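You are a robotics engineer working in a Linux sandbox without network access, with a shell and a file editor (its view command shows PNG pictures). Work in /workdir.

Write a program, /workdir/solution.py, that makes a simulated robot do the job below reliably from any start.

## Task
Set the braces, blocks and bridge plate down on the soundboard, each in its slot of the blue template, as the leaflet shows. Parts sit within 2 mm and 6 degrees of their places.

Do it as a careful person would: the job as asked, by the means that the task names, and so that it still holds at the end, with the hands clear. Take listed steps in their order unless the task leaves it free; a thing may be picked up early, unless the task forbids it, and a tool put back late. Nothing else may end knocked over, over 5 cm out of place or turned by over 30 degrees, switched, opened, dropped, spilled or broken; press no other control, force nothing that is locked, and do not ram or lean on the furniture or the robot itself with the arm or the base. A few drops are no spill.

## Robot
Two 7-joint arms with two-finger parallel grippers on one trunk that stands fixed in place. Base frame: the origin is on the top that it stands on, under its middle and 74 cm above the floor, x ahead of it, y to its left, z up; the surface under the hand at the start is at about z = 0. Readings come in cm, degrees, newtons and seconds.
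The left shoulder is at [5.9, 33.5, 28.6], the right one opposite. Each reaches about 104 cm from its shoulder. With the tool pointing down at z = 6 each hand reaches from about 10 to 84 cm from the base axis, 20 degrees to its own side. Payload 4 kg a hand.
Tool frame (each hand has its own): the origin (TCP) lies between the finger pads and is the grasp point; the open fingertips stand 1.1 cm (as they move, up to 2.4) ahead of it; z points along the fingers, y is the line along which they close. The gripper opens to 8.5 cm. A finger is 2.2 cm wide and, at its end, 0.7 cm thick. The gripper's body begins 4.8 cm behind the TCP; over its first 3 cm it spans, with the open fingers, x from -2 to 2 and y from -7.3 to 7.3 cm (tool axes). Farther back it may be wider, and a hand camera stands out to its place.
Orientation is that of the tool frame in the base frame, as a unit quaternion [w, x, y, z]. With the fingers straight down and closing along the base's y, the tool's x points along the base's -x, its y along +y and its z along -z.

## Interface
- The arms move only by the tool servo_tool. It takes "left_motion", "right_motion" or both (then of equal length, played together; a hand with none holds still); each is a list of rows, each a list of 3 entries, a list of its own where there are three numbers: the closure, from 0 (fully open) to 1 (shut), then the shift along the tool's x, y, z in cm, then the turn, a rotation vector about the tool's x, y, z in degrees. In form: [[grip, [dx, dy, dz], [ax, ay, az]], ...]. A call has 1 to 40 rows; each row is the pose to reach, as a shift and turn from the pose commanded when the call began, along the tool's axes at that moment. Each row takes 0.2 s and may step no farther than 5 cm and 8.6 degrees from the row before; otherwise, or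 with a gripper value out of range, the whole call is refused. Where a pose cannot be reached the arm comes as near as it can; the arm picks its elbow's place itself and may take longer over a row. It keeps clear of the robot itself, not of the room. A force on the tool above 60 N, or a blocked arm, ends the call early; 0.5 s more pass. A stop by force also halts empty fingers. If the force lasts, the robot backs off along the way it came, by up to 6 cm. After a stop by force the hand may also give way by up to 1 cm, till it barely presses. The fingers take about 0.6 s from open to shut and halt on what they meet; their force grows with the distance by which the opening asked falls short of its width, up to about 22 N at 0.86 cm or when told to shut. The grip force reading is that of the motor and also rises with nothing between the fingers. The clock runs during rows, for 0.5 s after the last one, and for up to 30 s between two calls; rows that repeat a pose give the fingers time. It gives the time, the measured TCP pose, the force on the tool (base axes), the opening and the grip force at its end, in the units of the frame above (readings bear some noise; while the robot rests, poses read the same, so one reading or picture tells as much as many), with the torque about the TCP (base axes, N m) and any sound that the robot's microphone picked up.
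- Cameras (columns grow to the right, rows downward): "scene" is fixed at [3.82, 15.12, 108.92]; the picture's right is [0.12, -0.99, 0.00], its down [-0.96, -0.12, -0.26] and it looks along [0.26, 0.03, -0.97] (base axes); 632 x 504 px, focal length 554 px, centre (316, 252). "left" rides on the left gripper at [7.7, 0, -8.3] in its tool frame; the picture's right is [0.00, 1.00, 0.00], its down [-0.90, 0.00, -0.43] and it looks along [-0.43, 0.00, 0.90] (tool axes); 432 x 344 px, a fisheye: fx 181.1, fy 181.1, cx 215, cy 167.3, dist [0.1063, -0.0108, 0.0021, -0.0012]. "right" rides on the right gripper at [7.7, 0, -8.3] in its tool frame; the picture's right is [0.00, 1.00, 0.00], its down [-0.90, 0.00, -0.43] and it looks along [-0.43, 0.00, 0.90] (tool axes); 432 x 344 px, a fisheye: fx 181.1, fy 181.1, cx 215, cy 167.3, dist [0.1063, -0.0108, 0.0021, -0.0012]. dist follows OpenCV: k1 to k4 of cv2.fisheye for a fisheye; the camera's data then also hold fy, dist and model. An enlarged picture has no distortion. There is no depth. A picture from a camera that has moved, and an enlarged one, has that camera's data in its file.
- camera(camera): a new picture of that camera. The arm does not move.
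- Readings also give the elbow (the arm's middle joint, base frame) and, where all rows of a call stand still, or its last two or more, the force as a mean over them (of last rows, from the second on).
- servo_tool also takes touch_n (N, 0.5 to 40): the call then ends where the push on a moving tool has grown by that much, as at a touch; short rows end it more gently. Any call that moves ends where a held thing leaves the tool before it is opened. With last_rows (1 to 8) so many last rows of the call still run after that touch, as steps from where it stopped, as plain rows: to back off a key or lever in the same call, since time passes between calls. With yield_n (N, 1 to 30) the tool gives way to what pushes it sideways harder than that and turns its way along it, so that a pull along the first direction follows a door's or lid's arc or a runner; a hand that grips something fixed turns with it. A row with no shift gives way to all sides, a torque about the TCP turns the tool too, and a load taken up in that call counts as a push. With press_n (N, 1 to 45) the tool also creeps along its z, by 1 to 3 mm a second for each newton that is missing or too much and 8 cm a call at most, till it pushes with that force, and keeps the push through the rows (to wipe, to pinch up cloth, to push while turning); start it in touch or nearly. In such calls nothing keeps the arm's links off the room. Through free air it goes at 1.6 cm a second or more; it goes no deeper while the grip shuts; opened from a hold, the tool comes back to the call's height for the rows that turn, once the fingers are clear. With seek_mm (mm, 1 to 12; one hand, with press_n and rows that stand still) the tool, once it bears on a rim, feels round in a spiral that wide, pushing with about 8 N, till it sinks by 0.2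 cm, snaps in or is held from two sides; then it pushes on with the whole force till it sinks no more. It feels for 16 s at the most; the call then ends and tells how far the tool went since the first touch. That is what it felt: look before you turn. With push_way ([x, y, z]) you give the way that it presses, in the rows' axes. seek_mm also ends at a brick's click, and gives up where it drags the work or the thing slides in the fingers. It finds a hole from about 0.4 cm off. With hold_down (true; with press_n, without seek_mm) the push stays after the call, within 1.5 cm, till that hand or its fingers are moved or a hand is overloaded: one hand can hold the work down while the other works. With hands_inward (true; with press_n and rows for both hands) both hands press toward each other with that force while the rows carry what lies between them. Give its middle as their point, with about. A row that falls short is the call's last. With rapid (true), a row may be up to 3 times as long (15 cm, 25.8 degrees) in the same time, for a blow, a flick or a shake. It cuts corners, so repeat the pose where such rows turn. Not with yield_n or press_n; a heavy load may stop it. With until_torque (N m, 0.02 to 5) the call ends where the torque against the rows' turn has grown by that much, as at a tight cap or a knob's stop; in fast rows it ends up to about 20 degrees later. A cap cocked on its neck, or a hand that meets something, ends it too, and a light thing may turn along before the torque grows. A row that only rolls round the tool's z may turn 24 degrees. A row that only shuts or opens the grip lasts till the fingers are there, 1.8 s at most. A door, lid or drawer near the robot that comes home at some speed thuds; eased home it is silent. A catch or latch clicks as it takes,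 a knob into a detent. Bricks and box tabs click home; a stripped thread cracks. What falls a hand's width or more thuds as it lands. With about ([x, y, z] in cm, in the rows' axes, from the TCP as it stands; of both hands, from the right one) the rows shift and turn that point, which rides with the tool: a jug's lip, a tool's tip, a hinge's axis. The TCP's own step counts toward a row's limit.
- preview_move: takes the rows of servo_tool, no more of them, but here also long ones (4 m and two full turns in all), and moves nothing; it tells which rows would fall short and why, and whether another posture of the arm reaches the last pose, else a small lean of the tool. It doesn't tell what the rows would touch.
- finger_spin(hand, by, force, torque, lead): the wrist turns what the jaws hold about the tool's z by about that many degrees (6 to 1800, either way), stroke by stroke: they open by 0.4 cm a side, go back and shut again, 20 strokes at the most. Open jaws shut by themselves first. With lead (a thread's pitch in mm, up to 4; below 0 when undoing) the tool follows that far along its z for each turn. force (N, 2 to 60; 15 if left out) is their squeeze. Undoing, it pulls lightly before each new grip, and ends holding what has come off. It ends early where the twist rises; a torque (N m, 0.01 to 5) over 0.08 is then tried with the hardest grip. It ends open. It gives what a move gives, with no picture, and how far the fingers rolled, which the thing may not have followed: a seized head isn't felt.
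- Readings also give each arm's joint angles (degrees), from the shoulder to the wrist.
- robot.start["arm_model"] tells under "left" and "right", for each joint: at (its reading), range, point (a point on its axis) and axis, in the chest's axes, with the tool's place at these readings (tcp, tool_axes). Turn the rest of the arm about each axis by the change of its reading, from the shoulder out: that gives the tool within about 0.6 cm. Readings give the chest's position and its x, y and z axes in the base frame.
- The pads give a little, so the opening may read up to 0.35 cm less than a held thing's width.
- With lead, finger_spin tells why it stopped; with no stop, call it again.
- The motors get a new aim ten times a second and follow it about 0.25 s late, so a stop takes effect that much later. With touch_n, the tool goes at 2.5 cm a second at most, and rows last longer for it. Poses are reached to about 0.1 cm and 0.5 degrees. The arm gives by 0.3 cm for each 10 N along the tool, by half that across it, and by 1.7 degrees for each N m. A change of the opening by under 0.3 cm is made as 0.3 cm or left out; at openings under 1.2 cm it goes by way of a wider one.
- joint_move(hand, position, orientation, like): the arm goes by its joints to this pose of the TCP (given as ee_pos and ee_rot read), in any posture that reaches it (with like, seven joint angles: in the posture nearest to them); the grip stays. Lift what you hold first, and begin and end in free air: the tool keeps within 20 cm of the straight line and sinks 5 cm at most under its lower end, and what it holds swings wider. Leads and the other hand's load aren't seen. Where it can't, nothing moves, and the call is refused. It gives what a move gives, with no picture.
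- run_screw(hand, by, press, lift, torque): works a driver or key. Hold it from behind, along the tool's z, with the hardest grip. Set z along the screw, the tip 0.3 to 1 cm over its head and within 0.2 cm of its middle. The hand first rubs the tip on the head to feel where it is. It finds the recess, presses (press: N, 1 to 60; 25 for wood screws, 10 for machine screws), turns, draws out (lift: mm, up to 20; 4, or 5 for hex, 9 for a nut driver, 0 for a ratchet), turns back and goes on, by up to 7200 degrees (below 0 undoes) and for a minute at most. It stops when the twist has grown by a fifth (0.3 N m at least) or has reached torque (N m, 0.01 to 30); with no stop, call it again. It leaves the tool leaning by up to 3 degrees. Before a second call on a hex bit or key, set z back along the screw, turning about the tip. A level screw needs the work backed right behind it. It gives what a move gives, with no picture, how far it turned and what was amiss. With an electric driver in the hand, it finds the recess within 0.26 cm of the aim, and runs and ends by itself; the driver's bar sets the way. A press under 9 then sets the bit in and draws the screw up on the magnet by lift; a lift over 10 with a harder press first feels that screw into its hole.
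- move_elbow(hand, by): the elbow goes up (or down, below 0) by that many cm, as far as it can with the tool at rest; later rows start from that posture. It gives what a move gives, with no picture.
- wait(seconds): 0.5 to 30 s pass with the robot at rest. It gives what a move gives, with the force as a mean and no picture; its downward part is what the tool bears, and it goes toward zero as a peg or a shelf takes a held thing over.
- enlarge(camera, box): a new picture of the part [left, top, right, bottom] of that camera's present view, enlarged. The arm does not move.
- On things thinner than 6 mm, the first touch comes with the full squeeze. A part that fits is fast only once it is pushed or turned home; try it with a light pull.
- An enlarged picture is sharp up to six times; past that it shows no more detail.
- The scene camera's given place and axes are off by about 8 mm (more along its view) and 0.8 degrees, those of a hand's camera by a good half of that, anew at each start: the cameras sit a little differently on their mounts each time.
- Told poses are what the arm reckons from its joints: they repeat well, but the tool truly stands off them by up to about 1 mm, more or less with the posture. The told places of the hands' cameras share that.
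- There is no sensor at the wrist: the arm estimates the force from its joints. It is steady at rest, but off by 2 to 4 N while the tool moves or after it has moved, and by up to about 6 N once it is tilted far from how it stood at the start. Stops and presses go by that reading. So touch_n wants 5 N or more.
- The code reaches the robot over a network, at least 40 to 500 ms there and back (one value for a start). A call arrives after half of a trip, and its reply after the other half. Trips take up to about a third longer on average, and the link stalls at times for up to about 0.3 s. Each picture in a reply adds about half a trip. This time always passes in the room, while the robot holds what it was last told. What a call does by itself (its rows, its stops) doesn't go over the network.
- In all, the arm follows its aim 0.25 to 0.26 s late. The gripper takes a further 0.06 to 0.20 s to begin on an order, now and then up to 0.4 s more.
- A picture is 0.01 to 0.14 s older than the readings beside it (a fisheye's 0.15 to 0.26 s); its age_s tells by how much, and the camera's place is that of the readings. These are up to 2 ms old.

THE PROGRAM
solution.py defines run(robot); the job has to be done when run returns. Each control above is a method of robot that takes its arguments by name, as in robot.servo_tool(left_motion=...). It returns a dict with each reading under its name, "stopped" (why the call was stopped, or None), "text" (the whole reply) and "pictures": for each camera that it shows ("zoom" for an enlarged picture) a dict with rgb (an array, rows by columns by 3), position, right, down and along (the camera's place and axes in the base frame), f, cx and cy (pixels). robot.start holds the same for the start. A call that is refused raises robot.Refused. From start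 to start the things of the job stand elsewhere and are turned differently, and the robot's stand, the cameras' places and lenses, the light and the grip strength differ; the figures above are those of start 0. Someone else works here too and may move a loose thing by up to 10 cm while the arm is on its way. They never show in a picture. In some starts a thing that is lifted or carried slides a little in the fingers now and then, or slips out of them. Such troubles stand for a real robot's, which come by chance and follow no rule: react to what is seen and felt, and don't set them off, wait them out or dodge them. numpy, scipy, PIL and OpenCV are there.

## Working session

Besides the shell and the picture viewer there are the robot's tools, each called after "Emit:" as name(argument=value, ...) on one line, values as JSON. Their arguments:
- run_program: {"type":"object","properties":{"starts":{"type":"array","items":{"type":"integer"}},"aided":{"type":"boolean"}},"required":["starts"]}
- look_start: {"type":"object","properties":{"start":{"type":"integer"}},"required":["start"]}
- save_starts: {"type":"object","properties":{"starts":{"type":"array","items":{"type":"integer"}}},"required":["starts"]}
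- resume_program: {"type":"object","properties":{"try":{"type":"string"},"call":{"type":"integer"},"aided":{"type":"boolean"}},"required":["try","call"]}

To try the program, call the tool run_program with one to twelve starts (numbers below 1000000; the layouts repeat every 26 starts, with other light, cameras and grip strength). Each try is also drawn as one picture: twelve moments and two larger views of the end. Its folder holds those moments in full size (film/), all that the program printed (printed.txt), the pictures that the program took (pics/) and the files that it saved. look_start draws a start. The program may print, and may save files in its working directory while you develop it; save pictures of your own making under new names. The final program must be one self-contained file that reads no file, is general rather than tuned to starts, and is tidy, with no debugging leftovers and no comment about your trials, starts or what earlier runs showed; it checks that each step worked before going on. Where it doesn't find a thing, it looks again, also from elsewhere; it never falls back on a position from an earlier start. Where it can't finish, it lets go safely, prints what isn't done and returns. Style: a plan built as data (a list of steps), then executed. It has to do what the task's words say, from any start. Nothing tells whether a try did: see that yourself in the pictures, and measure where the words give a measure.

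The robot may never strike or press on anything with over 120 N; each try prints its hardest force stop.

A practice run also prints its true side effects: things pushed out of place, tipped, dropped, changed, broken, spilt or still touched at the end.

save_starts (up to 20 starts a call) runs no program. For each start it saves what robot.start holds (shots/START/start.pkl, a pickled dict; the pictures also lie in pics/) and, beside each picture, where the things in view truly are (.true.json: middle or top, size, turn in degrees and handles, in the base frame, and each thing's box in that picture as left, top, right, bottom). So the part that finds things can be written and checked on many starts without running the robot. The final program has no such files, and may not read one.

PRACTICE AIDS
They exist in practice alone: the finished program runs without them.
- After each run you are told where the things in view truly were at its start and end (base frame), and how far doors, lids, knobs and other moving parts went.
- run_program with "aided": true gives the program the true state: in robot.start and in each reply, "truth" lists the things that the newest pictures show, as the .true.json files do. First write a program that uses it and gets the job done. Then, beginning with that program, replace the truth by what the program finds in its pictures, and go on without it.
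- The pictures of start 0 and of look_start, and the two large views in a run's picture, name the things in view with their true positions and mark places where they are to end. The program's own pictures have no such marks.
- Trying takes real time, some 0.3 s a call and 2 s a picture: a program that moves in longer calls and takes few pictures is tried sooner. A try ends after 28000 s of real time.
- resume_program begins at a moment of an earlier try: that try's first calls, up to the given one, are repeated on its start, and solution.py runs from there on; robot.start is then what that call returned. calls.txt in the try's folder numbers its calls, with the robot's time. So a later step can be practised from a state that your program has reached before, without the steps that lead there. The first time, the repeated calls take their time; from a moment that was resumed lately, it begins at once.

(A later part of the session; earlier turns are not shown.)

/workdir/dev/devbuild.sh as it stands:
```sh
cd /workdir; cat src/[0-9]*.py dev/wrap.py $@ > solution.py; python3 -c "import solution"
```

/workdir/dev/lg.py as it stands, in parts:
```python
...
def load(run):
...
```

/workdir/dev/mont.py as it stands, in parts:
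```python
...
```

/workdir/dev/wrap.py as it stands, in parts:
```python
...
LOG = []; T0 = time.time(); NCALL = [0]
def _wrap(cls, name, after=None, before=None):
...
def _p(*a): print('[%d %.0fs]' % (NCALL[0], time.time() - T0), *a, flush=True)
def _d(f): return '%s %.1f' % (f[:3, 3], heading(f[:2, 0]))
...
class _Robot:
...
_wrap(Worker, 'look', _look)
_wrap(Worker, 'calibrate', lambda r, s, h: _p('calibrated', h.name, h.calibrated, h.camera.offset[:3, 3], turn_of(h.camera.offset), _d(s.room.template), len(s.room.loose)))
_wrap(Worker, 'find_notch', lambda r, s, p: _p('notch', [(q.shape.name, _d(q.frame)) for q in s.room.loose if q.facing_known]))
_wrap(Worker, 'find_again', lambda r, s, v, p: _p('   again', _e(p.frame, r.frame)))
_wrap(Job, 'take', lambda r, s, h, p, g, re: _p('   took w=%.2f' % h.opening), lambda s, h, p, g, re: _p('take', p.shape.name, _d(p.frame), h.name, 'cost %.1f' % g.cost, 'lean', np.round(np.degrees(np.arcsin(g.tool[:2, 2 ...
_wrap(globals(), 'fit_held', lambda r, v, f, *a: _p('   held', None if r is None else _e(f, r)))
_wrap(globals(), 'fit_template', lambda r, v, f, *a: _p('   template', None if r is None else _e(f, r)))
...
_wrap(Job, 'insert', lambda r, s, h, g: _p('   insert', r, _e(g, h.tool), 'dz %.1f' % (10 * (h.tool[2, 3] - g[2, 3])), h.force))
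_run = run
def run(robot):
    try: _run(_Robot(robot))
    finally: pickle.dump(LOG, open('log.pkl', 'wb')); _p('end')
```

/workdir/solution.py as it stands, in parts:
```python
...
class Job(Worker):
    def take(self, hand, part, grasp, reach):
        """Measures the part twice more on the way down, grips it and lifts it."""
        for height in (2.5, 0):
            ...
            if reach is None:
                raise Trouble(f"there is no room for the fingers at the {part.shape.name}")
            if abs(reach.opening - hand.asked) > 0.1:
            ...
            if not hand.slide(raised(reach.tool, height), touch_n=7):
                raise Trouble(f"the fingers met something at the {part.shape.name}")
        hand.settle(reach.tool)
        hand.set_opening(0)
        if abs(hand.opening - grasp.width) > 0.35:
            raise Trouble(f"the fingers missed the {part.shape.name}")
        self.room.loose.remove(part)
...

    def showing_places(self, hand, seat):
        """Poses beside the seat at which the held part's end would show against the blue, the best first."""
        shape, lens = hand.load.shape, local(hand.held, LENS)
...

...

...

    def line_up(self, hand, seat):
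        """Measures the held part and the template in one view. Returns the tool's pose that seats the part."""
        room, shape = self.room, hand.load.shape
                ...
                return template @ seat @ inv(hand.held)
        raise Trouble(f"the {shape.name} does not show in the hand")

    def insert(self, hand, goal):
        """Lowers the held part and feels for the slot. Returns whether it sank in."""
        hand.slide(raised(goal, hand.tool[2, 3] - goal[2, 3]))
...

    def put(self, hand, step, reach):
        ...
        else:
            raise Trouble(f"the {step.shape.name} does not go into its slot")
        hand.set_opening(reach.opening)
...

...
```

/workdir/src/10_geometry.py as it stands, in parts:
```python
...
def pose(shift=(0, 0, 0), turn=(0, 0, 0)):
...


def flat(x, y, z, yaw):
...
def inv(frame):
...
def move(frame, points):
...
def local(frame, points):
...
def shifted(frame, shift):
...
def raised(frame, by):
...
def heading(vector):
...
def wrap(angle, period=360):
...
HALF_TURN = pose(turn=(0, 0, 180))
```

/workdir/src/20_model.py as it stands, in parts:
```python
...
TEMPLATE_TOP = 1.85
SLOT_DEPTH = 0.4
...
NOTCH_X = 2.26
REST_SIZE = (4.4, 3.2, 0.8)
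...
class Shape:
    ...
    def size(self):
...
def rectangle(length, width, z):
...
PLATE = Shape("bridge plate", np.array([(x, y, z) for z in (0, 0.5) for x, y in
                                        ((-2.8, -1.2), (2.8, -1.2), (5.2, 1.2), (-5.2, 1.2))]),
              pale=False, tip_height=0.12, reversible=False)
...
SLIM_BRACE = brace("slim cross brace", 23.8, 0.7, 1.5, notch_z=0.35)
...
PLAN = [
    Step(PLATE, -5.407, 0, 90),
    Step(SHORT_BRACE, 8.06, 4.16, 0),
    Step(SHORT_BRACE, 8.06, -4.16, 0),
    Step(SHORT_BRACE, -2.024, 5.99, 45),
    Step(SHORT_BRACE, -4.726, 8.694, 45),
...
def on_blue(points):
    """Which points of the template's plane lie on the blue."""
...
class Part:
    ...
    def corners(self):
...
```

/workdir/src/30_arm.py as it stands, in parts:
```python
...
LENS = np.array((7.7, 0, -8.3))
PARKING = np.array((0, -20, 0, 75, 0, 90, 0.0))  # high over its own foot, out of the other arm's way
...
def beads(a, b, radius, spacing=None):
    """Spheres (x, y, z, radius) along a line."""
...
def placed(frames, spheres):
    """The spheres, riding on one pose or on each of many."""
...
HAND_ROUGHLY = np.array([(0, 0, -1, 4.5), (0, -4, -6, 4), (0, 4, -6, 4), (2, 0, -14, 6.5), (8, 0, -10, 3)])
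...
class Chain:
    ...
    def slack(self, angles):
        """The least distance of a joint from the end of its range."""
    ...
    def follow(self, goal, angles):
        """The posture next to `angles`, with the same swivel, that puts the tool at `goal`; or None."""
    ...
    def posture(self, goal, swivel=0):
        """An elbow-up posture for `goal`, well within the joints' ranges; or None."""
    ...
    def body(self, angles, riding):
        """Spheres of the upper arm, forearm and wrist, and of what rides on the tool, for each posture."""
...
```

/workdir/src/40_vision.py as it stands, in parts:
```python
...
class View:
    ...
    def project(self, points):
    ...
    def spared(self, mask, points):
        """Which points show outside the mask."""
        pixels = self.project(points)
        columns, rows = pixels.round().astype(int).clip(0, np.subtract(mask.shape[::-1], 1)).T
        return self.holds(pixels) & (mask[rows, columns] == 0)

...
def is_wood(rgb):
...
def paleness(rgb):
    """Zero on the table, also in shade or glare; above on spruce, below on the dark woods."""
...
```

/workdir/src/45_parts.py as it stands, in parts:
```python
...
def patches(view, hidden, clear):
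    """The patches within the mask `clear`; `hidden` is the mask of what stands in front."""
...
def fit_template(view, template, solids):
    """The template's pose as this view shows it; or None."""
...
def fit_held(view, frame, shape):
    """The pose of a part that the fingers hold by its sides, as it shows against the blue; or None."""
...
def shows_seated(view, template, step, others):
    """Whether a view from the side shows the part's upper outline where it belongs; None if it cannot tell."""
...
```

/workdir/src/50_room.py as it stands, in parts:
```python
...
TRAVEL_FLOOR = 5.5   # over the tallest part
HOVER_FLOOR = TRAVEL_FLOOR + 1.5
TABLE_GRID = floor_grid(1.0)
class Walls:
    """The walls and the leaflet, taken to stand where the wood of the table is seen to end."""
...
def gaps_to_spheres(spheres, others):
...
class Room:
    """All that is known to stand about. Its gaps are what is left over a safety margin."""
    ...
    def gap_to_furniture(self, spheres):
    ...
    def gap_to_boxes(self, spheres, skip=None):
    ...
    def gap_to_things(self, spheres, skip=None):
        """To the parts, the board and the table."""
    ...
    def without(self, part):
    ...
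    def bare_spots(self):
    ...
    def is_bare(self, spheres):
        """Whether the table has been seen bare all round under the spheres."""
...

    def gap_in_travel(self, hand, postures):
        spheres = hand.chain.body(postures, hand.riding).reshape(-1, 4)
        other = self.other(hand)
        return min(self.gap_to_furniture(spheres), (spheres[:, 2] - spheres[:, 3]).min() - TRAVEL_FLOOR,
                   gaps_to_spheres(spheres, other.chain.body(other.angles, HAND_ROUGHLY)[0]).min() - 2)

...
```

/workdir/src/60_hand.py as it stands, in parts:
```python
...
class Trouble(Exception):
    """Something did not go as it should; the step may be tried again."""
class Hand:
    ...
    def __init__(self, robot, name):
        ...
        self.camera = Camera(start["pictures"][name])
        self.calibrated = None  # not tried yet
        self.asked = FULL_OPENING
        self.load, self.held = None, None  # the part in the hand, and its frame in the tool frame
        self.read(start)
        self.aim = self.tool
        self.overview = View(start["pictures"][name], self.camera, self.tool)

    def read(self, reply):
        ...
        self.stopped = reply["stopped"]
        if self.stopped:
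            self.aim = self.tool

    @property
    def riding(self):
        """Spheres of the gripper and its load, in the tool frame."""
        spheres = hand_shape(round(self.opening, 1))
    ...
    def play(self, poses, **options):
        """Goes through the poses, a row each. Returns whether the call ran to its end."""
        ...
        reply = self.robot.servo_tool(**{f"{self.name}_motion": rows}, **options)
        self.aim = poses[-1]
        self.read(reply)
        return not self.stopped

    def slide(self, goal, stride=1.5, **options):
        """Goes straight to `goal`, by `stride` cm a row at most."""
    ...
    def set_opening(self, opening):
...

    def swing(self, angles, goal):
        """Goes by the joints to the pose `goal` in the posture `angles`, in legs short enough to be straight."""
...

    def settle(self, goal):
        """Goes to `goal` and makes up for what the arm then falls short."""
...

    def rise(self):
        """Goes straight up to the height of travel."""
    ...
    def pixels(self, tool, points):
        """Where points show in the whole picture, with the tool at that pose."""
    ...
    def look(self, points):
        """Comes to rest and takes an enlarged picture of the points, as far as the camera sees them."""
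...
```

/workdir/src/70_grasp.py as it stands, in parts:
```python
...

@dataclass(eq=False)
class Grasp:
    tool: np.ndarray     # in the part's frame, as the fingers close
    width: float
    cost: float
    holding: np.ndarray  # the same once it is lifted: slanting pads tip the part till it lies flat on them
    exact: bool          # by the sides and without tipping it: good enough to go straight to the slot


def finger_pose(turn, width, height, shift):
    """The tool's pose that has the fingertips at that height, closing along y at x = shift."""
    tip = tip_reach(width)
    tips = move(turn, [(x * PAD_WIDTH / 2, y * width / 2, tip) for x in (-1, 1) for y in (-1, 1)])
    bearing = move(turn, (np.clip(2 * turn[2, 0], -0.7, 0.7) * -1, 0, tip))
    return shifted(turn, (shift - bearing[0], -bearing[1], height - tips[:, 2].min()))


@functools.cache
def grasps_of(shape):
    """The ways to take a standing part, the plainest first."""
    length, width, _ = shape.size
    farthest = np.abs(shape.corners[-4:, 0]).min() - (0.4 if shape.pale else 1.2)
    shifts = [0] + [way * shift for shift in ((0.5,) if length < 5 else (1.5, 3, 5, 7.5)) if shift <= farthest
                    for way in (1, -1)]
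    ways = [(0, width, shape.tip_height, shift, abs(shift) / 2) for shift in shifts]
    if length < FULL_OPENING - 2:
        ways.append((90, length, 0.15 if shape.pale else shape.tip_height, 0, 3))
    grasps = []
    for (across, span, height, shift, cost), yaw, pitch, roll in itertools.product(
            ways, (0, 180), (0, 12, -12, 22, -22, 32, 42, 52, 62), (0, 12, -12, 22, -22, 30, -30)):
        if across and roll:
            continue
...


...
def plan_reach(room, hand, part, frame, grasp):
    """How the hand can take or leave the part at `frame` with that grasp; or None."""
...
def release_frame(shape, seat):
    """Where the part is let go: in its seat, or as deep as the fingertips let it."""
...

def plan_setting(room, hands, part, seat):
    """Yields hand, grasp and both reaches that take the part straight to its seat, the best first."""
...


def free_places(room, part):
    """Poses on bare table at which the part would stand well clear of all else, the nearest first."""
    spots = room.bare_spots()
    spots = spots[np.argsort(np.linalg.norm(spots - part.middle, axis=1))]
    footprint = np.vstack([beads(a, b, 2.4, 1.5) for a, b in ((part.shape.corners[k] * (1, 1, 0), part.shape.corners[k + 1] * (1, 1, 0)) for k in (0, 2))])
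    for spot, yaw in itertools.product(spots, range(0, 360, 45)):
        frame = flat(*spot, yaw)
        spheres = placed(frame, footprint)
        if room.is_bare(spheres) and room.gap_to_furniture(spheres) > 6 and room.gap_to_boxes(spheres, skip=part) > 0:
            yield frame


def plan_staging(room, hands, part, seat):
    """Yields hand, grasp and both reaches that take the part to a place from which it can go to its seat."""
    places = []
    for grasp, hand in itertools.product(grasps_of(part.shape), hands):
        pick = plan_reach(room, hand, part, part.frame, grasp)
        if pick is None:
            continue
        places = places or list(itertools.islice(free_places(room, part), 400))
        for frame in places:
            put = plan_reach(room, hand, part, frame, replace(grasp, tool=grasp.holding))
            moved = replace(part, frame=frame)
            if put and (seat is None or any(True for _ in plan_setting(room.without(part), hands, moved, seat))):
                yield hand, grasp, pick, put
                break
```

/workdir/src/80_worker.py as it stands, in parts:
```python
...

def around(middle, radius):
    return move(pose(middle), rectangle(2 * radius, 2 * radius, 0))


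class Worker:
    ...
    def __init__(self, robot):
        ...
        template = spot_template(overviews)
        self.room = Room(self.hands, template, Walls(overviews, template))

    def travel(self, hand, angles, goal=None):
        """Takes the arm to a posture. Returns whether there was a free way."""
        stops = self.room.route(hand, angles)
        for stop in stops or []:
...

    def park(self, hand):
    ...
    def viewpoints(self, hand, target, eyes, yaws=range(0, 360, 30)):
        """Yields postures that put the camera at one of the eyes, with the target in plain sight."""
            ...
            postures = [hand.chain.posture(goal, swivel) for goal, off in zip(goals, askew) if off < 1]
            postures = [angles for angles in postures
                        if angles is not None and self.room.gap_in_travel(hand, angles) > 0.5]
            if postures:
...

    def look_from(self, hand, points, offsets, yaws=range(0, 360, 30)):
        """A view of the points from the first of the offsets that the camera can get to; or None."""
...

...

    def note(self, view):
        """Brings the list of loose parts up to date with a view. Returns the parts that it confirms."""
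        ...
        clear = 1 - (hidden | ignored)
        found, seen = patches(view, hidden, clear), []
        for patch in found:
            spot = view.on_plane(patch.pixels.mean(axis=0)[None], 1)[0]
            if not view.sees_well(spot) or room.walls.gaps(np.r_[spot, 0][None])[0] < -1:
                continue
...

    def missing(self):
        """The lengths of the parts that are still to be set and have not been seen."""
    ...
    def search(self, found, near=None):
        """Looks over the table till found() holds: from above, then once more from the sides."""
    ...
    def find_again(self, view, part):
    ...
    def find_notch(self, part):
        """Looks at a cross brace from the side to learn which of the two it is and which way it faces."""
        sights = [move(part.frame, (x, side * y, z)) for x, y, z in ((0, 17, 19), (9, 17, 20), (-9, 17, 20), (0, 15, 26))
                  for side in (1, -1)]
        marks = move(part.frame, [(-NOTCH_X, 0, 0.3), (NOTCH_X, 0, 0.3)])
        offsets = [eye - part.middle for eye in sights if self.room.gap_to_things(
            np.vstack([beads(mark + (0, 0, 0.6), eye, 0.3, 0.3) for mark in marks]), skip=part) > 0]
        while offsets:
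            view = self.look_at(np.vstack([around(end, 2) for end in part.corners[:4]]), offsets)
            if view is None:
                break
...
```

```bash
cd /workdir; python3 - <<'E'
s=open('src/70_grasp.py').read()
s=s.replace('''        ways.append((90, length, 0.15 if shape.pale else shape.tip_height, 0, 3))''','''        ways += [(90, length, 0.15 if shape.pale else shape.tip_height, shift, 3 + abs(shift)) for shift in (0, 0.65, -0.65)]''')
a=s.index('def plan_setting');b=s.index('def free_places')
s=s[:a]+'''@dataclass
class Transfer:
    """A part's way from where it stands to another place."""
    part: Part
    hand: Hand
    grasp: Grasp
    pick: Reach
    put: Reach


def offers(hands, grasps):
    """Pairs of hand and grasp in tiers of equal merit, the best first."""
    pairs = sorted(((grasp.cost + 2.5 * rank, hand, grasp) for rank, hand in enumerate(hands) for grasp in grasps),
                   key=lambda pair: pair[0])
    return [[pair[1:] for pair in tier] for _, tier in itertools.groupby(pairs, key=lambda pair: pair[0])]


def plan_setting(room, hands, part, seat):
    """Yields the transfers that take the part straight to its seat, the best first."""
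    seats = [seat, seat @ HALF_TURN] if part.shape.reversible else [seat]
    for tier in offers(hands, [grasp for grasp in grasps_of(part.shape) if grasp.exact]):
        transfers = []
        for hand, grasp in tier:
            pick = plan_reach(room, hand, part, part.frame, grasp)
            puts = [plan_reach(room, hand, part, release_frame(part.shape, goal), grasp) for goal in seats if pick]
            transfers += [Transfer(part, hand, grasp, pick, put) for put in puts if put]
        yield from sorted(transfers, key=lambda way: abs(way.pick.angles - way.put.angles).max()
                          + abs(way.pick.angles - way.hand.angles).max() / 2)


'''+s[b:]
a=s.index('def free_places')
s=s[:a]+'''def free_places(room, part):
    """Poses on bare table at which the part would stand well clear of all else, the nearest first."""
    spots, end = room.bare_spots(), (part.shape.size[0] / 2, 0, 0)
    footprint = beads(end, np.negative(end), 2.4 + part.shape.size[1] / 2, 1.5)
    for spot in spots[np.argsort(np.linalg.norm(spots - part.middle, axis=1))]:
        for yaw in range(0, 360, 45):
            spheres = placed(flat(*spot, yaw), footprint)
            if room.gap_to_boxes(spheres, skip=part) > 0 and room.gap_to_furniture(spheres) > 6 and room.is_bare(spheres):
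                yield flat(*spot, yaw)


def plan_staging(room, hands, part, seat=None):
    """Yields the transfers that take the part to a free place, from which it can go to `seat`."""
    places = None
    for hand, grasp in itertools.chain(*offers(hands, grasps_of(part.shape))):
        pick = plan_reach(room, hand, part, part.frame, grasp)
        if pick is None:
            continue
        places = list(itertools.islice(free_places(room, part), 400)) if places is None else places
        for frame in places:
            put = plan_reach(room, hand, part, frame, replace(grasp, tool=grasp.holding))
            if put and (seat is None or any(plan_setting(room.without(part), hands, replace(part, frame=frame), seat))):
                yield Transfer(part, hand, grasp, pick, put)
                break
'''
open('src/70_grasp.py','w').write(s)

s=open('src/60_hand.py').read()
s=s.replace("        self.calibrated = None  # not tried yet\n","")
s=s.replace('''        self.aim = poses[-1]
        self.read(reply)
        return not self.stopped
''','''        self.aim = poses[-1]
        self.read(reply)
        return not self.stopped
''')
s=s.replace('''        if self.stopped:
            self.aim = self.tool
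''','''        if self.stopped:
            self.aim = self.tool
        if self.load is not None and self.opening < self.span - 0.35:
            dropped, self.load = self.load, None
            raise Trouble(f"the {dropped.shape.name} slipped out of the fingers")
''')
s=s.replace('''        self.load, self.held = None, None  # the part in the hand, and its frame in the tool frame
''','''        self.load, self.held, self.span = None, None, 0  # the part in the hand, its pose there and its width
''')
s=s.replace('''    def swing(self''','''    def grip(self, width):
        """Closes gently on something that wide. Returns whether the fingers found it."""
        for opening in (width + 0.3, width - 0.2, 0):
            self.set_opening(opening)
        self.span = self.opening
        return -0.35 < self.opening - width < 0.3

    def release(self, opening):
        self.load = None
        self.set_opening(opening)

    def swing(self''')
s=s.replace('''    def settle(self, goal):''','''    def over(self, goal):
        """Goes level till the tool stands over `goal`."""
        self.slide(raised(goal, self.aim[2, 3] - goal[2, 3]))

    def settle(self, goal):''')
open('src/60_hand.py','w').write(s)

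s=open('src/80_worker.py').read()
a=s.index('    def look_from');b=s.index('    def note(')
s=s[:a]+'''    def look_from(self, hands, points, offsets, yaws=range(0, 360, 30)):
        """A view of the points from the first of the offsets that a camera can get to; or None."""
        target = np.mean(points, axis=0)
        for hand in hands:
            for angles in itertools.islice(self.viewpoints(hand, target, target + np.array(offsets), yaws), 3):
                if self.travel(hand, angles):
                    return self.look(hand, points)
        return None

    def look_at(self, points, offsets):
        return self.look_from(self.hands_for(np.mean(points, axis=0)), points, offsets) if offsets else None

    def hands_for(self, point):
        """The hands with a calibrated camera, the handier for that place first."""
        return sorted(self.able, key=lambda hand: np.linalg.norm(point - hand.chain.shoulder)
                      + 25 * (abs(hand.angles - PARKING).max() < 15))

    def calibrate(self, hand):
        """Finds how the hand's camera sits, from views of the template that are turned against each other."""
        room, views = self.room, []
        inward = heading(hand.chain.shoulder - room.template[:3, 3])
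        offsets = [(0, 0, 26)] + [move(flat(0, 0, 0, inward + way), (9, 0, 25)) for way in (180, 0, 90, -90)]
        for turn, x, y in ((-135, -6, 0), (-45, 5, 3), (45, -6, 0), (135, 5, -3)):
            views.append(self.look_from([hand], around(move(room.template, (x, y, 0)), 20), offsets,
                                        [inward + turn + by for by in (0, 20, -20)]))
        views = [view for view in views if view]
        template = calibrate(views, room.template, [part.corners for part in room.parts]) if len(views) > 1 else None
        if template is not None:
            self.able.append(hand)
            room.template, room.walls = template, Walls([each.overview for each in self.hands], template)
            for view in views:
                self.note(view)

'''+s[b:]
s=s.replace('''        self.room = Room(self.hands, template, Walls(overviews, template))
''','''        self.room = Room(self.hands, template, Walls(overviews, template))
        self.able = []
''')
s=s.replace('''        """Takes the arm to a posture. Returns whether there was a free way."""
        stops''','''        """Takes the arm to a posture, with the other one out of the way. Returns whether there was a free way."""
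        if angles is not PARKING:
            self.park(self.room.other(hand))
        stops''')
s=s.replace('''            postures = [angles for angles in postures
                        if angles is not None and self.room.gap_in_travel(hand, angles) > 0.5]''','''            postures = [angles for angles in postures
                        if angles is not None and self.room.gap_in_travel(hand, angles, PARKING) > 0.5]''')
s=s.replace('''        found, seen = patches(view, hidden, clear), []
''','''        found, seen = patches(view, hidden, clear), []
        colours = view.colours(view.project(TABLE_GRID))
        room.bare |= is_wood(colours) & (abs(paleness(colours)) < 0.02) & view.spared(1 - clear, TABLE_GRID)
''')
s=s.replace('''        sights = [move(part.frame, (x, side * y, z)) for x, y, z in ((0, 17, 19), (9, 17, 20), (-9, 17, 20), (0, 15, 26))
                  for side in (1, -1)]
        marks = move(part.frame, [(-NOTCH_X, 0, 0.3), (NOTCH_X, 0, 0.3)])
        offsets = [eye - part.middle for eye in sights if self.room.gap_to_things(
            np.vstack([beads(mark + (0, 0, 0.6), eye, 0.3, 0.3) for mark in marks]), skip=part) > 0]
        while offsets:
            view = self.look_at(np.vstack([around(end, 2) for end in part.corners[:4]]), offsets)
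''','''        marks = move(part.frame, [(-NOTCH_X, 0, 0.9), (NOTCH_X, 0, 0.9)])
        offsets = [offset for offset in side_offsets(part, (1, -1)) if self.room.gap_to_boxes(
            np.vstack([beads(mark, part.middle + offset, 0.3, 0.3) for mark in marks]), skip=part) > 0]
        while True:
            view = self.look_at(around(part.corners[:4], 2), offsets)
''')
s=s.replace('''def around(middle, radius):
    return move(pose(middle), rectangle(2 * radius, 2 * radius, 0))
''','''def around(points, radius):
    """The corners of a level square round each point."""
    return (np.reshape(points, (-1, 1, 3)) + rectangle(2 * radius, 2 * radius, 0)).reshape(-1, 3)


def side_offsets(part, sides):
    """Where a camera may stand, from the part, to see it from those sides."""
    return [part.frame[:3, :3] @ (x, side * y, z) for x, y, z in ((0, 17, 19), (9, 17, 20), (-9, 17, 20), (0, 15, 26))
            for side in sides]
''')
open('src/80_worker.py','w').write(s)

s=open('src/50_room.py').read()
s=s.replace('''    def gap_in_travel(self, hand, postures):
        spheres = hand.chain.body(postures, hand.riding).reshape(-1, 4)
        other = self.other(hand)
        return min(self.gap_to_furniture(spheres), (spheres[:, 2] - spheres[:, 3]).min() - TRAVEL_FLOOR,
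                   gaps_to_spheres(spheres, other.chain.body(other.angles, HAND_ROUGHLY)[0]).min() - 2)''','''    def gap_in_travel(self, hand, postures, other_at=None):
        spheres, other = hand.chain.body(postures, hand.riding).reshape(-1, 4), self.other(hand)
        other = other.chain.body(other.angles if other_at is None else other_at, HAND_ROUGHLY)[0]
        return min(self.gap_to_furniture(spheres), (spheres[:, 2] - spheres[:, 3]).min() - TRAVEL_FLOOR,
                   gaps_to_spheres(spheres, other).min() - 2)''')
open('src/50_room.py','w').write(s)
s=open('src/40_vision.py').read()
s=s.replace('''        columns, rows = pixels.round().astype(int).clip(0, np.subtract(mask.shape[::-1], 1)).T
''','''        columns, rows = np.moveaxis(pixels.round().clip(0, np.subtract(mask.shape[::-1], 1)).astype(int), -1, 0)
''')
open('src/40_vision.py','w').write(s)
E
cat > src/90_job.py <<'E'


# ---------------------------------------------------------------- the job

VIEW_HEIGHT = 1.6  # of a held part over the template while both are measured: clear of the seated braces


class Job(Worker):
    def take(self, transfer):
        """Measures the part twice more on the way down, grips it and lifts it."""
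        part, hand, grasp = transfer.part, transfer.hand, transfer.grasp
        for height in (2.5, 0):
            part = self.find_again(self.look(hand, around(part.corners[:4], 4)), part)
            reach = plan_reach(self.room, hand, part, part.frame, grasp)
            if reach is None:
                raise Trouble(f"there is no room for the fingers at the {part.shape.name}")
            if abs(reach.opening - hand.asked) > 0.1:
                hand.set_opening(reach.opening)
            hand.over(reach.tool)
            if not hand.slide(raised(reach.tool, height), touch_n=7):
                raise Trouble(f"the fingers met something at the {part.shape.name}")
        hand.settle(reach.tool)
        if not hand.grip(grasp.width):
            hand.release(reach.opening)
            raise Trouble(f"the fingers missed the {part.shape.name}")
        self.room.loose.remove(part)
        miss = (inv(part.frame @ grasp.tool) @ hand.tool)[:3, 3]
        hand.load, hand.held = part, inv(grasp.holding @ pose(miss * (1, 0, 1)))
        hand.rise()

    def carry(self, hand, reach):
        if not self.travel(hand, reach.angles, reach.hover):
            raise Trouble(f"there is no free way for the {hand.load.shape.name}")

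    def set_down(self, hand, reach):
        """Stands the held part on the table."""
        self.carry(hand, reach)
        goal, part = reach.frame @ inv(hand.held), hand.load
        hand.slide(raised(goal, 1.5))
        hand.slide(raised(goal, -0.6), stride=0.25, touch_n=5)
        hand.release(reach.opening)
        self.room.loose.append(replace(part, frame=reach.frame))
        hand.rise()

    def showing_places(self, hand, seat):
        """Poses beside the seat at which the held part's end would show against the blue, the best first."""
        shape, lens = hand.load.shape, local(hand.held, LENS)
        end = shape.corners[np.sign(lens[0]) * shape.corners[:, 0] > 0]
        end = np.vstack([end + (np.sign(lens[0]) * out, 0, 0) for out in (0, 0.3, 0.6)])

        def flaws(frame):
            eye, spots = move(frame, lens), move(frame, end)
            behind = eye + (spots - eye) * (eye[2] / (eye[2] - spots[:, 2:]))
            return 10 * (1 - on_blue(behind).mean()) + np.linalg.norm(frame[:2, 3] - seat[:2, 3]) / 2

        frames = [raised(seat, VIEW_HEIGHT - seat[2, 3]) @ pose((x, side * (y + shape.size[1]), 0))
                  for x in (0, 1.5, -1.5) for y in (0.6, 1.2, 2) for side in (1, -1)]
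        for frame in sorted(frames, key=flaws):
            tool = self.room.template @ frame @ inv(hand.held)
            angles = hand.chain.follow(tool, hand.angles)
            if angles is not None and hand.chain.slack(angles) > 1:
                spheres = hand.chain.body(angles, hand.riding)[0]
                if self.room.gap_to_furniture(spheres) > -0.3 and self.room.gap_to_things(spheres) > 0:
                    yield tool

    def line_up(self, hand, seat):
        """Measures the held part and the template in one view. Returns the tool's pose that seats the part."""
        room, shape = self.room, hand.load.shape
        for tool in itertools.islice(self.showing_places(hand, seat), 3):
            hand.over(tool)
            hand.slide(tool)
            view = self.look(hand, around(move(tool @ hand.held, shape.corners[:4]), 4))
            held = Part(shape, hand.tool @ hand.held)
            template = fit_template(view, room.template, [part.corners for part in room.parts + [held]])
            frame = None if template is None else fit_held(view, raised(held.frame, template[2, 3] - TEMPLATE_TOP), shape)
            if frame is not None:
                hand.held = inv(hand.tool) @ raised(frame, TEMPLATE_TOP - template[2, 3])
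                return template @ seat @ inv(frame) @ hand.tool
        raise Trouble(f"the {shape.name} does not show in the hand")

    def insert(self, hand, goal):
        """Lowers the held part and feels for the slot. Returns whether it sank in."""
        hand.over(goal)
        hand.settle(raised(goal, 1.8 if hand.load.shape is SLIM_BRACE else 0.8))
        hand.slide(raised(goal, -0.3), stride=0.25, touch_n=5)
        for _ in range(3):
            if hand.tool[2, 3] - goal[2, 3] < 0.15:
                break
            hand.play([hand.aim], press_n=6, seek_mm=3, push_way=(-hand.tool[2, :3]).tolist())
            hand.aim = hand.tool
        return hand.tool[2, 3] - goal[2, 3] < 0.15

    def seat(self, hand, step, reach):
        """Sets the held part into its slot and lets go."""
        self.carry(hand, reach)
        seat = inv(self.room.template) @ reach.frame
        for _ in range(3):
            goal = self.line_up(hand, seat)
            if self.insert(hand, goal):
                hand.release(reach.opening)
                self.room.seated[step] = Part(step.shape, self.room.template @ step.seat)
                hand.rise()
                return
            hand.slide(raised(goal, VIEW_HEIGHT + SLOT_DEPTH))
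        raise Trouble(f"the {step.shape.name} does not go into its slot")

    def sits(self, step):
        """Looks at a part from the side, at a flat one from both. Returns whether it sits in its slot."""
        room, part = self.room, self.room.seated[step]
        for sides in [(1,), (-1,)] if step.shape is PLATE else [(1,), (-1,), (1, -1)]:
            view = self.look_at(around(part.corners[:4], 5), side_offsets(part, sides))
            template = view and fit_template(view, room.template, [each.corners for each in room.parts])
            if template is not None:
                verdict = shows_seated(view, template, step, [each.corners for each in room.parts if each is not part])
                if verdict is False or (verdict and step.shape is not PLATE):
                    return verdict
        return True

    def rub_in(self, hand, reach):
        """Presses a fingertip on the plate and circles, so that it slides into its slot."""
        hand.set_opening(0)
        if self.travel(hand, reach.angles, reach.hover):
            hand.slide(raised(reach.tool, 1.5))
            hand.slide(raised(reach.tool, -0.5), stride=0.25, touch_n=5)
            circles = [shifted(hand.aim, move(flat(0, 0, 0, angle), (0.3 * np.sin(np.radians(angle / 6)), 0, 0)))
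                       for angle in range(30, 1081, 30)]
            hand.play(circles, press_n=6, push_way=(-hand.tool[2, :3]).tolist())
            hand.rise()

    def transfers(self, step):
        """Yields ways to get on with a step: a part goes to its seat, or to a better place, or a neighbour does."""
        room, seat = self.room, self.room.template @ step.seat
        parts = sorted((part for part in room.loose if part.shape is step.shape),
                       key=lambda part: np.linalg.norm(part.middle - seat[:3, 3]))
        for plan in (plan_setting, plan_staging):
            for part in parts:
                for transfer in plan(room, self.hands_for(part.middle), part, seat):
                    yield transfer, plan is plan_setting

    def advance(self, step, tried):
        """Makes one transfer toward a step."""
        room, length = self.room, step.shape.size[0]
        self.search(lambda: length not in self.missing())
        while step.shape.notch_z and not any(part.shape is step.shape and part.facing_known for part in room.loose):
            unknown = [part for part in room.loose if part.shape.notch_z and not part.facing_known]
            if not unknown:
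                raise Trouble(f"the {step.shape.name} is not to be seen")
            self.find_notch(unknown[0])
        for transfer, to_seat in itertools.islice(self.transfers(step), 8):
            hand = transfer.hand
            if tried[hand, transfer.grasp] > 1:
                continue
            hand.set_opening(transfer.pick.opening)
            if self.travel(hand, transfer.pick.angles, transfer.pick.hover):
                tried[hand, transfer.grasp] += 1
                self.take(transfer)
                if not to_seat:
                    return self.set_down(hand, transfer.put)
                self.seat(hand, step, transfer.put)
                for _ in range(3):
                    if self.sits(step):
                        return
                    if step.shape is PLATE:
                        self.rub_in(hand, transfer.put)
                del room.seated[step]
                raise Trouble(f"the {step.shape.name} does not sit in its slot")
        raise Trouble(f"there is no way to take the {step.shape.name}")

    def recover(self):
        """Gets both hands up, and empty."""
        for hand in self.hands:
            hand.rise()
            if hand.load is not None:
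                grasp = Grasp(inv(hand.held), hand.span, 0, inv(hand.held), False)
                reaches = (plan_reach(self.room, hand, hand.load, frame, grasp) for frame in free_places(self.room, hand.load))
                self.set_down(hand, next(reach for reach in reaches if reach))

    def do(self, step):
        tried = Counter()
        for _ in range(6):
            try:
                self.recover()
                self.advance(step, tried)
            except Trouble as trouble:
                print(f"Trying again: {trouble}.")
            if step in self.room.seated:
                return

    def prepare(self):
        for hand in self.hands[::-1]:
            self.calibrate(hand)
        self.search(lambda: not self.missing())
        self.room.rest = next((raised(part.frame, -REST_SIZE[2]) for part in self.room.loose if part.shape is PLATE), None)


def run(robot):
    job = Job(robot)
    job.prepare()
    for step in PLAN:
        job.do(step)
    job.recover()
E
python3 - <<'E'
s=open('/workdir/src/60_hand.py').read()
s=s.replace('''        self.aim = self.tool
        self.slide(raised(self.tool, max(0, HOVER_FLOOR - (spheres[:, 2] - spheres[:, 3]).min())))''','''        lacking = HOVER_FLOOR - (spheres[:, 2] - spheres[:, 3]).min()
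        if lacking > 1:
            self.slide(raised(self.aim, lacking))''')
open('/workdir/src/60_hand.py','w').write(s)
s=open('/workdir/dev/wrap.py').read()
s=s.replace("h.calibrated,","h in s.able,")
a=s.index("_wrap(Job, 'take'");b=s.index("_wrap(globals(), 'fit_held'")
s=s[:a]+'''_wrap(Job, 'take', lambda r, s, t: _p('   took w=%.2f' % t.hand.opening), lambda s, t: _p('take', t.part.shape.name, _d(t.part.frame), t.hand.name, 'cost %.1f' % t.grasp.cost, 'lean', np.round(np.degrees(np.arcsin(t.grasp.tool[:2, 2]))), 'x %.1f' % t.grasp.tool[0, 3], 'open', t.pick.opening, 'to', _d(t.put.frame)))
_wrap(globals(), 'shows_seated', lambda r, *a: _p('   seated?', r))
def _snap(job, step):
    room = job.room
    SNAPS[NCALL[0]] = dict(step=PLAN.index(step), template=room.template, rest=room.rest, bare=room.bare.copy(), able=[h.name for h in job.able],
        loose=[(p.shape.name, p.frame, p.facing_known) for p in room.loose], seated=[PLAN.index(s) for s in room.seated],
        hands={h.name: (h.camera.offset, h.asked, h.aim) for h in job.hands})
    _p('STEP', PLAN.index(step), step.shape.name, len(room.loose))
SNAPS = {}
_wrap(Job, 'do', None, _snap)
'''+s[b:]
a=s.index("_run = run")
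s=s[:a]+'''_run = run
RESUME = None
def _resumed(robot):
    d, call = RESUME
    first, snaps = pickle.load(open(d + '/snaps.pkl', 'rb')); sn = snaps[call]; now = robot.start
    robot.start = first; job = Job(robot); room = job.room; NCALL[0] = call; SH = {s.shape.name: s.shape for s in PLAN}
    for h in job.hands:
        h.read(now); h.camera.offset, h.asked, h.aim = sn['hands'][h.name]
    room.template, room.rest, room.bare = sn['template'], sn['rest'], sn['bare']
    room.walls = Walls([h.overview for h in job.hands], room.template)
    job.able = [h for h in job.hands if h.name in sn['able']]
    room.loose = [Part(SH[n], f, k) for n, f, k in sn['loose']]
    room.seated = {PLAN[k]: Part(PLAN[k].shape, room.template @ PLAN[k].seat) for k in sn['seated']}
    return job, sn['step']
def _rest(job, k):
    for step in PLAN[k:]: job.do(step)
    job.recover()
def run(robot):
    robot = _Robot(robot)
    try:
        _rest(*_resumed(robot)) if RESUME else _run(robot)
    finally:
        pickle.dump(LOG, open('log.pkl', 'wb')); pickle.dump((robot.start, SNAPS), open('snaps.pkl', 'wb')); _p('end')
'''
open('/workdir/dev/wrap.py','w').write(s)
E
sh dev/devbuild.sh
```

```text
(no output)
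```

Emit:
run_program(starts=[0], aided=true)

```text
start 0: the program crashed; ended at 718 s after 466 calls; force stops 0; side effects: br tone short is still touched; picture: runs/014_start0/film.png
truly, at the start (base frame, cm): wide cross brace middle [54.9, 50.4, 0.8], turned -176.0 degrees; slim cross brace middle [47.1, 33.1, 0.8], turned 6.0 degrees; transverse bar middle [41.2, 28.7, 0.9], turned 5.0 degrees; long tone bar middle [36.9, 24.3, 0.7], turned -6.0 degrees; short tone bar middle [7.1, 46.7, 0.7], turned -133.0 degrees; short brace middle [51.7, 9.5, 0.7], turned 95.0 degrees; short brace middle [21.8, 30.3, 0.7], turned -173.0 degrees; short brace middle [25.2, 34.7, 0.7], turned -39.0 degrees; short brace middle [28.7, 46.5, 0.7], turned 26.0 degrees; short brace middle [32.5, 20.7, 0.7], turned 29.0 degrees; short brace middle [27.9, 30.7, 0.7], turned -22.0 degrees; neck block middle [52.8, 41.1, 2.5], turned 39.0 degrees; tail block middle [22.5, 21.7, 2.5], turned -53.0 degrees; bridge plate middle [37.7, 42.0, 1.1], turned -87.0 degrees; leaflet middle [64.6, 7.4, 13.3], turned -90.0 degrees; plate rest middle [37.7, 42.0, 0.4], turned -87.0 degrees
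truly, at the end (base frame, cm): wide cross brace middle [34.1, 0.4, 2.2], turned -45.0 degrees; slim cross brace middle [37.3, 0.4, 2.2], turned -135.0 degrees; transverse bar middle [41.2, 28.7, 0.9], turned 5.0 degrees; long tone bar middle [36.2, 8.5, 2.2], turned 11.0 degrees; short tone bar middle [7.1, 46.6, 8.1], turned -151.0 degrees; short brace middle [39.9, -9.2, 2.1], turned 90.0 degrees; short brace middle [44.4, 3.5, 2.1], turned 135.0 degrees; short brace middle [29.7, 0.9, 2.1], turned -135.0 degrees; short brace middle [27.1, 3.5, 2.1], turned -135.0 degrees; short brace middle [31.6, -9.3, 2.1], turned -90.0 degrees; short brace middle [41.7, 0.9, 2.1], turned -45.0 degrees; neck block middle [52.8, 41.1, 2.5], turned 39.0 degrees; tail block middle [22.5, 21.7, 2.5], turned -53.0 degrees; bridge plate middle [35.7, 4.2, 1.7], turned -90.0 degrees; plate rest middle [37.7, 42.0, 0.4], turned -87.0 degrees
462 290s]    settled [-0.8 -0.   0.5] mm [-0.08  0.34 -0.52] deg
[466 295s]    took w=0.59
Trying again: there is no free way for the short tone bar.
Trying again: there is no free way for the short tone bar.
Trying again: there is no free way for the short tone bar.
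Trying again: there is no free way for the short tone bar.
Trying again: there is no free way for the short tone bar.
[466 303s] STEP 11 transverse bar 3
Trying again: there is no free way for the short tone bar.
Trying again: there is no free way for the short tone bar.
Trying again: there is no free way for the short tone bar.
Trying again: there is no free way for the short tone bar.
Trying again: there is no free way for the short tone bar.
Trying again: there is no free way for the short tone bar.
[466 313s] STEP 12 tail block 3
Trying again: there is no free way for the short tone bar.
Trying again: there is no free way for the short tone bar.
Trying again: there is no free way for the short tone bar.
Trying again: there is no free way for the short tone bar.
Trying again: there is no free way for the short tone bar.
Trying again: there is no free way for the short tone bar.
[466 323s] STEP 13 neck block 3
Trying again: there is no free way for the short tone bar.
Trying again: there is no free way for the short tone bar.
Trying again: there is no free way for the short tone bar.
Trying again: there is no free way for the short tone bar.
Trying again: there is no free way for the short tone bar.
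Trying again: there is no free way for the short tone bar.
[466 335s] end
Traceback (most recent call last):
  File "solution.py", line 1597, in run
    _rest(*_resumed(robot)) if RESUME else _run(robot)
                                           ~~~~^^^^^^^
  File "solution.py", line 1524, in run
    job.recover()
    ~~~~~~~~~~~^^
  File "solution.py", line 1499, in recover
    self.set_down(hand, next(reach for reach in reaches if reach))
    ~~~~~~~~~~~~~^^^^^^^^^^^^^^^^^^^^^^^^^^^^^^^^^^^^^^^^^^^^^^^^^
  File "solution.py", line 1360, in set_down
    self.carry(hand, reach)
    ~~~~~~~~~~^^^^^^^^^^^^^
  File "solution.py", line 1356, in carry
    raise Trouble(f"there is no free way for the {hand.load.shape.name}")
<run_path>.Trouble: there is no free way for the short tone bar
```

```bash
cd /workdir; grep -v "again \|settled\|took\|Trying again: there is no free" runs/014_start0/printed.txt | cut -c1-200 | head -120
```

```text
[13 13s] calibrated right True [ 0.38 -0.36  0.27] [-0.58 -0.3  -0.53] [35.76 -1.22  1.85] -90.1 4
[26 25s] calibrated left True [-0.16  0.06  0.17] [0.24 0.12 0.5 ] [35.73 -1.24  1.85] -90.0 7
[38 31s] STEP 0 bridge plate 14
[40 33s] take bridge plate [37.79 42.07  0.8 ] 3.6 left cost 0.0 lean [-0.  0.] x 0.0 open 3.8 to [35.73  4.17  1.83] -0.0
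[62 44s]    template [-0.1 -0.   0.4] mm [ 0.    0.   -0.03] deg
[62 44s]    held [ 0.6 -0.2 -0.1] mm [ 0.   -0.33 -0.06] deg
[68 46s]     servo_tool {'touch_n': 5} STOP stopped in row 5 (left hand): the force on the tool changed by as much as was asked; the commanded pose now lies on the row's line, as far along as the tool
[68 46s]    insert True [-0.3 -0.   0.7] mm [0.   0.44 0.22] deg dz -0.7 [-0.2 -0.7  4.1]
[73 48s]    template [-0.1 -0.3  0.8] mm [ 0.  0. -0.] deg
[73 48s]    seated? True
[76 50s]    template [-0.2  0.  -0.4] mm [ 0.    0.   -0.02] deg
[76 50s]    seated? True
[76 50s] STEP 1 short brace 13
[78 52s] take short brace [51.7   9.22  0.  ] 93.4 left cost 0.0 lean [-0.  0.] x 0.0 open 2.0 to [39.88 -9.3   1.45] 90.0
[99 64s]    template [-0.4  0.2  0.8] mm [0.   0.   0.03] deg
[99 64s]    held [ 0.4 -0.1 -0.1] mm [ 0.   -0.47 -0.05] deg
[105 67s]     servo_tool {'touch_n': 5} STOP stopped in row 5 (left hand): the force on the tool changed by as much as was asked; the commanded pose now lies on the row's line, as far along as the too
[105 67s]    insert True [0.2 0.  0.7] mm [-0.   -0.18 -0.13] deg dz -0.7 [-1.3 -0.9  2.5]
[110 69s]    template [-0.1  0.1 -0. ] mm [0. 0. 0.] deg
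[110 69s]    seated? True
[110 69s] STEP 2 short brace 12
[113 71s] take short brace [32.2  20.36  0.  ] -147.9 left cost 0.0 lean [0. 0.] x -0.0 open 2.0 to [31.56 -9.3   1.45] 90.0
[134 83s]    template [-0.2  0.1  0.5] mm [0.   0.   0.09] deg
[134 83s]    held [-0.6  0.  -0.1] mm [-0.    0.54 -0.09] deg
[140 86s]    insert True [ 0.8 -0.5  1.1] mm [ 0.   -0.43  0.3 ] deg dz -1.1 [-0.7  0.4  7. ]
[145 88s]    template [-0.5 -0.1  0.2] mm [0. 0. 0.] deg
[145 88s]    seated? True
[145 88s] STEP 3 short brace 11
[148 92s] take short brace [27.94 30.61  0.  ] 157.1 left cost 1.2 lean [12. -0.] x -0.1 open 2.0 to [41.72  0.78  1.45] 135.0
[170 105s]    template [-0.2 -0.2  0.4] mm [ 0.    0.   -0.02] deg
[170 105s]    held [-0.4 -0.1 -0.1] mm [-0.   -0.28 -0.11] deg
[176 108s]    insert True [-0.1  0.6  1.1] mm [-0.05  0.37 -0.39] deg dz -1.1 [-1.2 -0.6  6.7]
[181 110s]    template [-0.4 -0.1  0.3] mm [ 0.    0.   -0.04] deg
[181 110s]    seated? True
[181 110s] STEP 4 short brace 10
[184 111s] take short brace [21.8  30.33  0.  ] -172.9 left cost 2.2 lean [22. -0.] x -0.3 open 2.0 to [44.42  3.48  1.45] 135.0
[206 124s]    template [-0.4  0.3  0.2] mm [ 0.    0.   -0.02] deg
[206 124s]    held [-0.1 -0.2 -0.1] mm [ 0.   -0.07 -0.06] deg
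[212 127s]    insert True [-0.6  0.1  0.3] mm [-0.01  0.3  -0.08] deg dz -0.5 [-0.6  0.3  5.3]
[217 129s]    template [-0.3 -0.   0.5] mm [ 0.    0.   -0.05] deg
[217 129s]    seated? True
[217 129s] STEP 5 short brace 9
[220 131s] take short brace [25.28 34.68  0.  ] 140.8 left cost 2.2 lean [22. -0.] x -0.3 open 2.0 to [29.74  0.79  1.45] 45.0
[241 143s]    template [-0.2 -0.1  0.4] mm [0. 0. 0.] deg
[241 143s]    held [ 0.7 -0.1 -0.1] mm [ 0.   -0.1  -0.05] deg
[247 146s]     servo_tool {'touch_n': 5} STOP stopped in row 5 (left hand): the force on the tool changed by as much as was asked; the commanded pose now lies on the row's line, as far along as the to
[247 146s]    insert True [-0.5  0.3 -0. ] mm [-0.05 -0.09 -0.03] deg dz -0.2 [-0.2  0.4  2.3]
[252 148s]    template [ 0.1 -0.1 -0.3] mm [0. 0. 0.] deg
[252 148s]    seated? True
[252 148s] STEP 6 short brace 8
[255 150s] take short brace [28.62 46.48  0.  ] -153.4 left cost 0.0 lean [-0.  0.] x 0.0 open 2.0 to [27.04  3.49  1.45] 45.0
[277 164s]    template [0.1 0.2 0.4] mm [ 0.    0.   -0.03] deg
[277 164s]    held [ 0.1 -0.2  0. ] mm [-0.   -0.   -0.08] deg
[283 167s]    insert True [-0.4  0.6  1.6] mm [ 0.51 -0.03 -0.02] deg dz -1.6 [-0.6  0.6  5.3]
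[288 169s]    template [ 0.2  0.2 -0.2] mm [ 0.  0. -0.] deg
[288 169s]    seated? True
[288 169s] STEP 7 wide cross brace 7
[291 171s] notch [('slim cross brace', '[47.02 33.06  0.  ] 5.9')]
[294 172s] notch [('wide cross brace', '[54.93 50.36  0.  ] -176.3'), ('slim cross brace', '[47.06 33.14  0.  ] 5.5')]
[298 178s] take wide cross brace [54.93 50.36  0.  ] -176.3 left cost 10.3 lean [-20. -22.] x -1.3 open 1.6 to [17. 12.  0.] -90.0
[320 193s]     servo_tool {'touch_n': 5} STOP stopped in row 9 (left hand): the force on the tool changed by as much as was asked; the commanded pose now lies on the row's line, as far along as the to
[326 197s] take wide cross brace [17. 12.  0.] -90.0 left cost 0.8 lean [-0.  0.] x 1.5 open 2.3 to [34.13  0.36  1.45] -45.0
[347 210s]    template [-0.1 -0.   0.2] mm [ 0.    0.   -0.02] deg
[347 210s]    held [-0.6  0.3  0.2] mm [ 0.   -1.08 -0.19] deg
[353 212s]     servo_tool {'touch_n': 5} STOP stopped in row 5 (left hand): the force on the tool changed by as much as was asked; the commanded pose now lies on the row's line, as far along as the to
[354 218s]     servo_tool {'press_n': 6, 'seek_mm': 3} STOP stopped in row 1 (left hand): it sank and bears again, or is held from two sides; the commanded pose is now the measured one 
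[354 218s]    insert True [-1.5 -0.2  0.9] mm [-0.19  0.91  0.15] deg dz -0.8 [-1.2 -1.6  1.2]
[359 220s]    template [0.  0.1 0.2] mm [ 0.    0.   -0.01] deg
[359 220s]    seated? True
[359 220s] STEP 8 slim cross brace 6
[361 221s] take slim cross brace [47.06 33.14  0.  ] 5.5 left cost 0.0 lean [-0.  0.] x 0.0 open 2.0999999999999996 to [37.33  0.36  1.45] -135.0
[384 236s]    template [-0.1 -0.   0.1] mm [ 0.    0.   -0.03] deg
[384 236s]    held [-0.4  0.2  0.1] mm [ 0.   -0.94 -0.16] deg
[390 238s]     servo_tool {'touch_n': 5} STOP stopped in row 5 (left hand): the force on the tool changed by as much as was asked; the commanded pose now lies on the row's line, as far along as the to
[391 242s]     servo_tool {'press_n': 6, 'seek_mm': 3} STOP stopped in row 1 (left hand): it sank and bears again, or is held from two sides; the commanded pose is now the measured one 
[392 248s]     servo_tool {'press_n': 6, 'seek_mm': 3} STOP stopped in row 1 (left hand): it sank and bears again, or is held from two sides; the commanded pose is now the measured one 
[393 254s]     servo_tool {'press_n': 6, 'seek_mm': 3} STOP stopped in row 1 (left hand): it sank and bears again, or is held from two sides; the commanded pose is now the measured one 
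[393 254s]    insert True [0.  0.8 1.6] mm [ 0.66 -2.14  0.16] deg dz -1.6 [-2.  -2.   1.3]
[398 256s]    template [-0.2  0.2 -0.4] mm [ 0.  0. -0.] deg
[398 256s]    seated? True
[398 256s] STEP 9 long tone bar 5
[401 257s] take long tone bar [36.56 23.48  0.  ] -179.9 left cost 0.0 lean [0. 0.] x -0.0 open 2.0 to [36.23  8.47  1.45] -168.7
Trying again: the long tone bar is not where it was.
[408 261s] take long tone bar [36.94 24.31  0.  ] 174.0 left cost 0.0 lean [0. 0.] x -0.0 open 2.0 to [36.23  8.47  1.45] -168.7
[429 271s]    template [-0.1  0.   0.3] mm [0.   0.   0.01] deg
[429 271s]    held [0.1 0.1 0.1] mm [ 0.    0.42 -0.02] deg
[435 274s]     servo_tool {'touch_n': 5} STOP stopped in row 5 (left hand): the force on the tool changed by as much as was asked; the commanded pose now lies on the row's line, as far along as the to
[435 274s]    insert True [0.3 0.2 1.8] mm [ 0.07 -0.26  0.05] deg dz -1.8 [-1.   0.5  2.4]
[440 276s]    template [0.1 0.1 0.7] mm [0.   0.   0.03] deg
[440 276s]    seated? True
[440 276s] STEP 10 short tone bar 4
[446 282s] take short tone bar [ 7.08 46.71  0.  ] 47.0 left cost 12.5 lean [ 47. -22.] x -1.4 open 2.0 to [20. 39.  0.] 135.0
Trying again: the short tone bar is not where it was.
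[450 286s] take short tone bar [ 7.08 46.71  0.  ] 47.0 left cost 12.5 lean [ 47. -22.] x -1.4 open 2.0 to [20. 39.  0.] 135.0
[466 303s] STEP 11 transverse bar 3
[466 313s] STEP 12 tail block 3
[466 323s] STEP 13 neck block 3
[466 335s] end
Traceback (most recent call last):
  File "solution.py", line 1597, in run
    _rest(*_resumed(robot)) if RESUME else _run(robot)
                                           ~~~~^^^^^^^
  File "solution.py", line 1524, in run
    job.recover()
    ~~~~~~~~~~~^^
  File "solution.py", line 1499, in recover
    self.set_down(hand, next(reach for reach in reaches if reach))
    ~~~~~~~~~~~~~^^^^^^^^^^^^^^^^^^^^^^^^^^^^^^^^^^^^^^^^^^^^^^^^^
  File "solution.py", line 1360, in set_down
    self.carry(hand, reach)
    ~~~~~~~~~~^^^^^^^^^^^^^
  File "solution.py", line 1356, in carry
    raise Trouble(f"there is no free way for the {hand.load.shape.name}")
<run_path>.Trouble: there is no free way for the short tone bar
```

```bash
cd /workdir; python3 dev/lg.py 014 4 0.9 291-294 347 384 398 448-456; grep -n "again" runs/014_start0/printed.txt | tail -8
```

```text
172:Trying again: there is no free way for the short tone bar.
173:Trying again: there is no free way for the short tone bar.
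175:Trying again: there is no free way for the short tone bar.
176:Trying again: there is no free way for the short tone bar.
177:Trying again: there is no free way for the short tone bar.
178:Trying again: there is no free way for the short tone bar.
179:Trying again: there is no free way for the short tone bar.
180:Trying again: there is no free way for the short tone bar.
```

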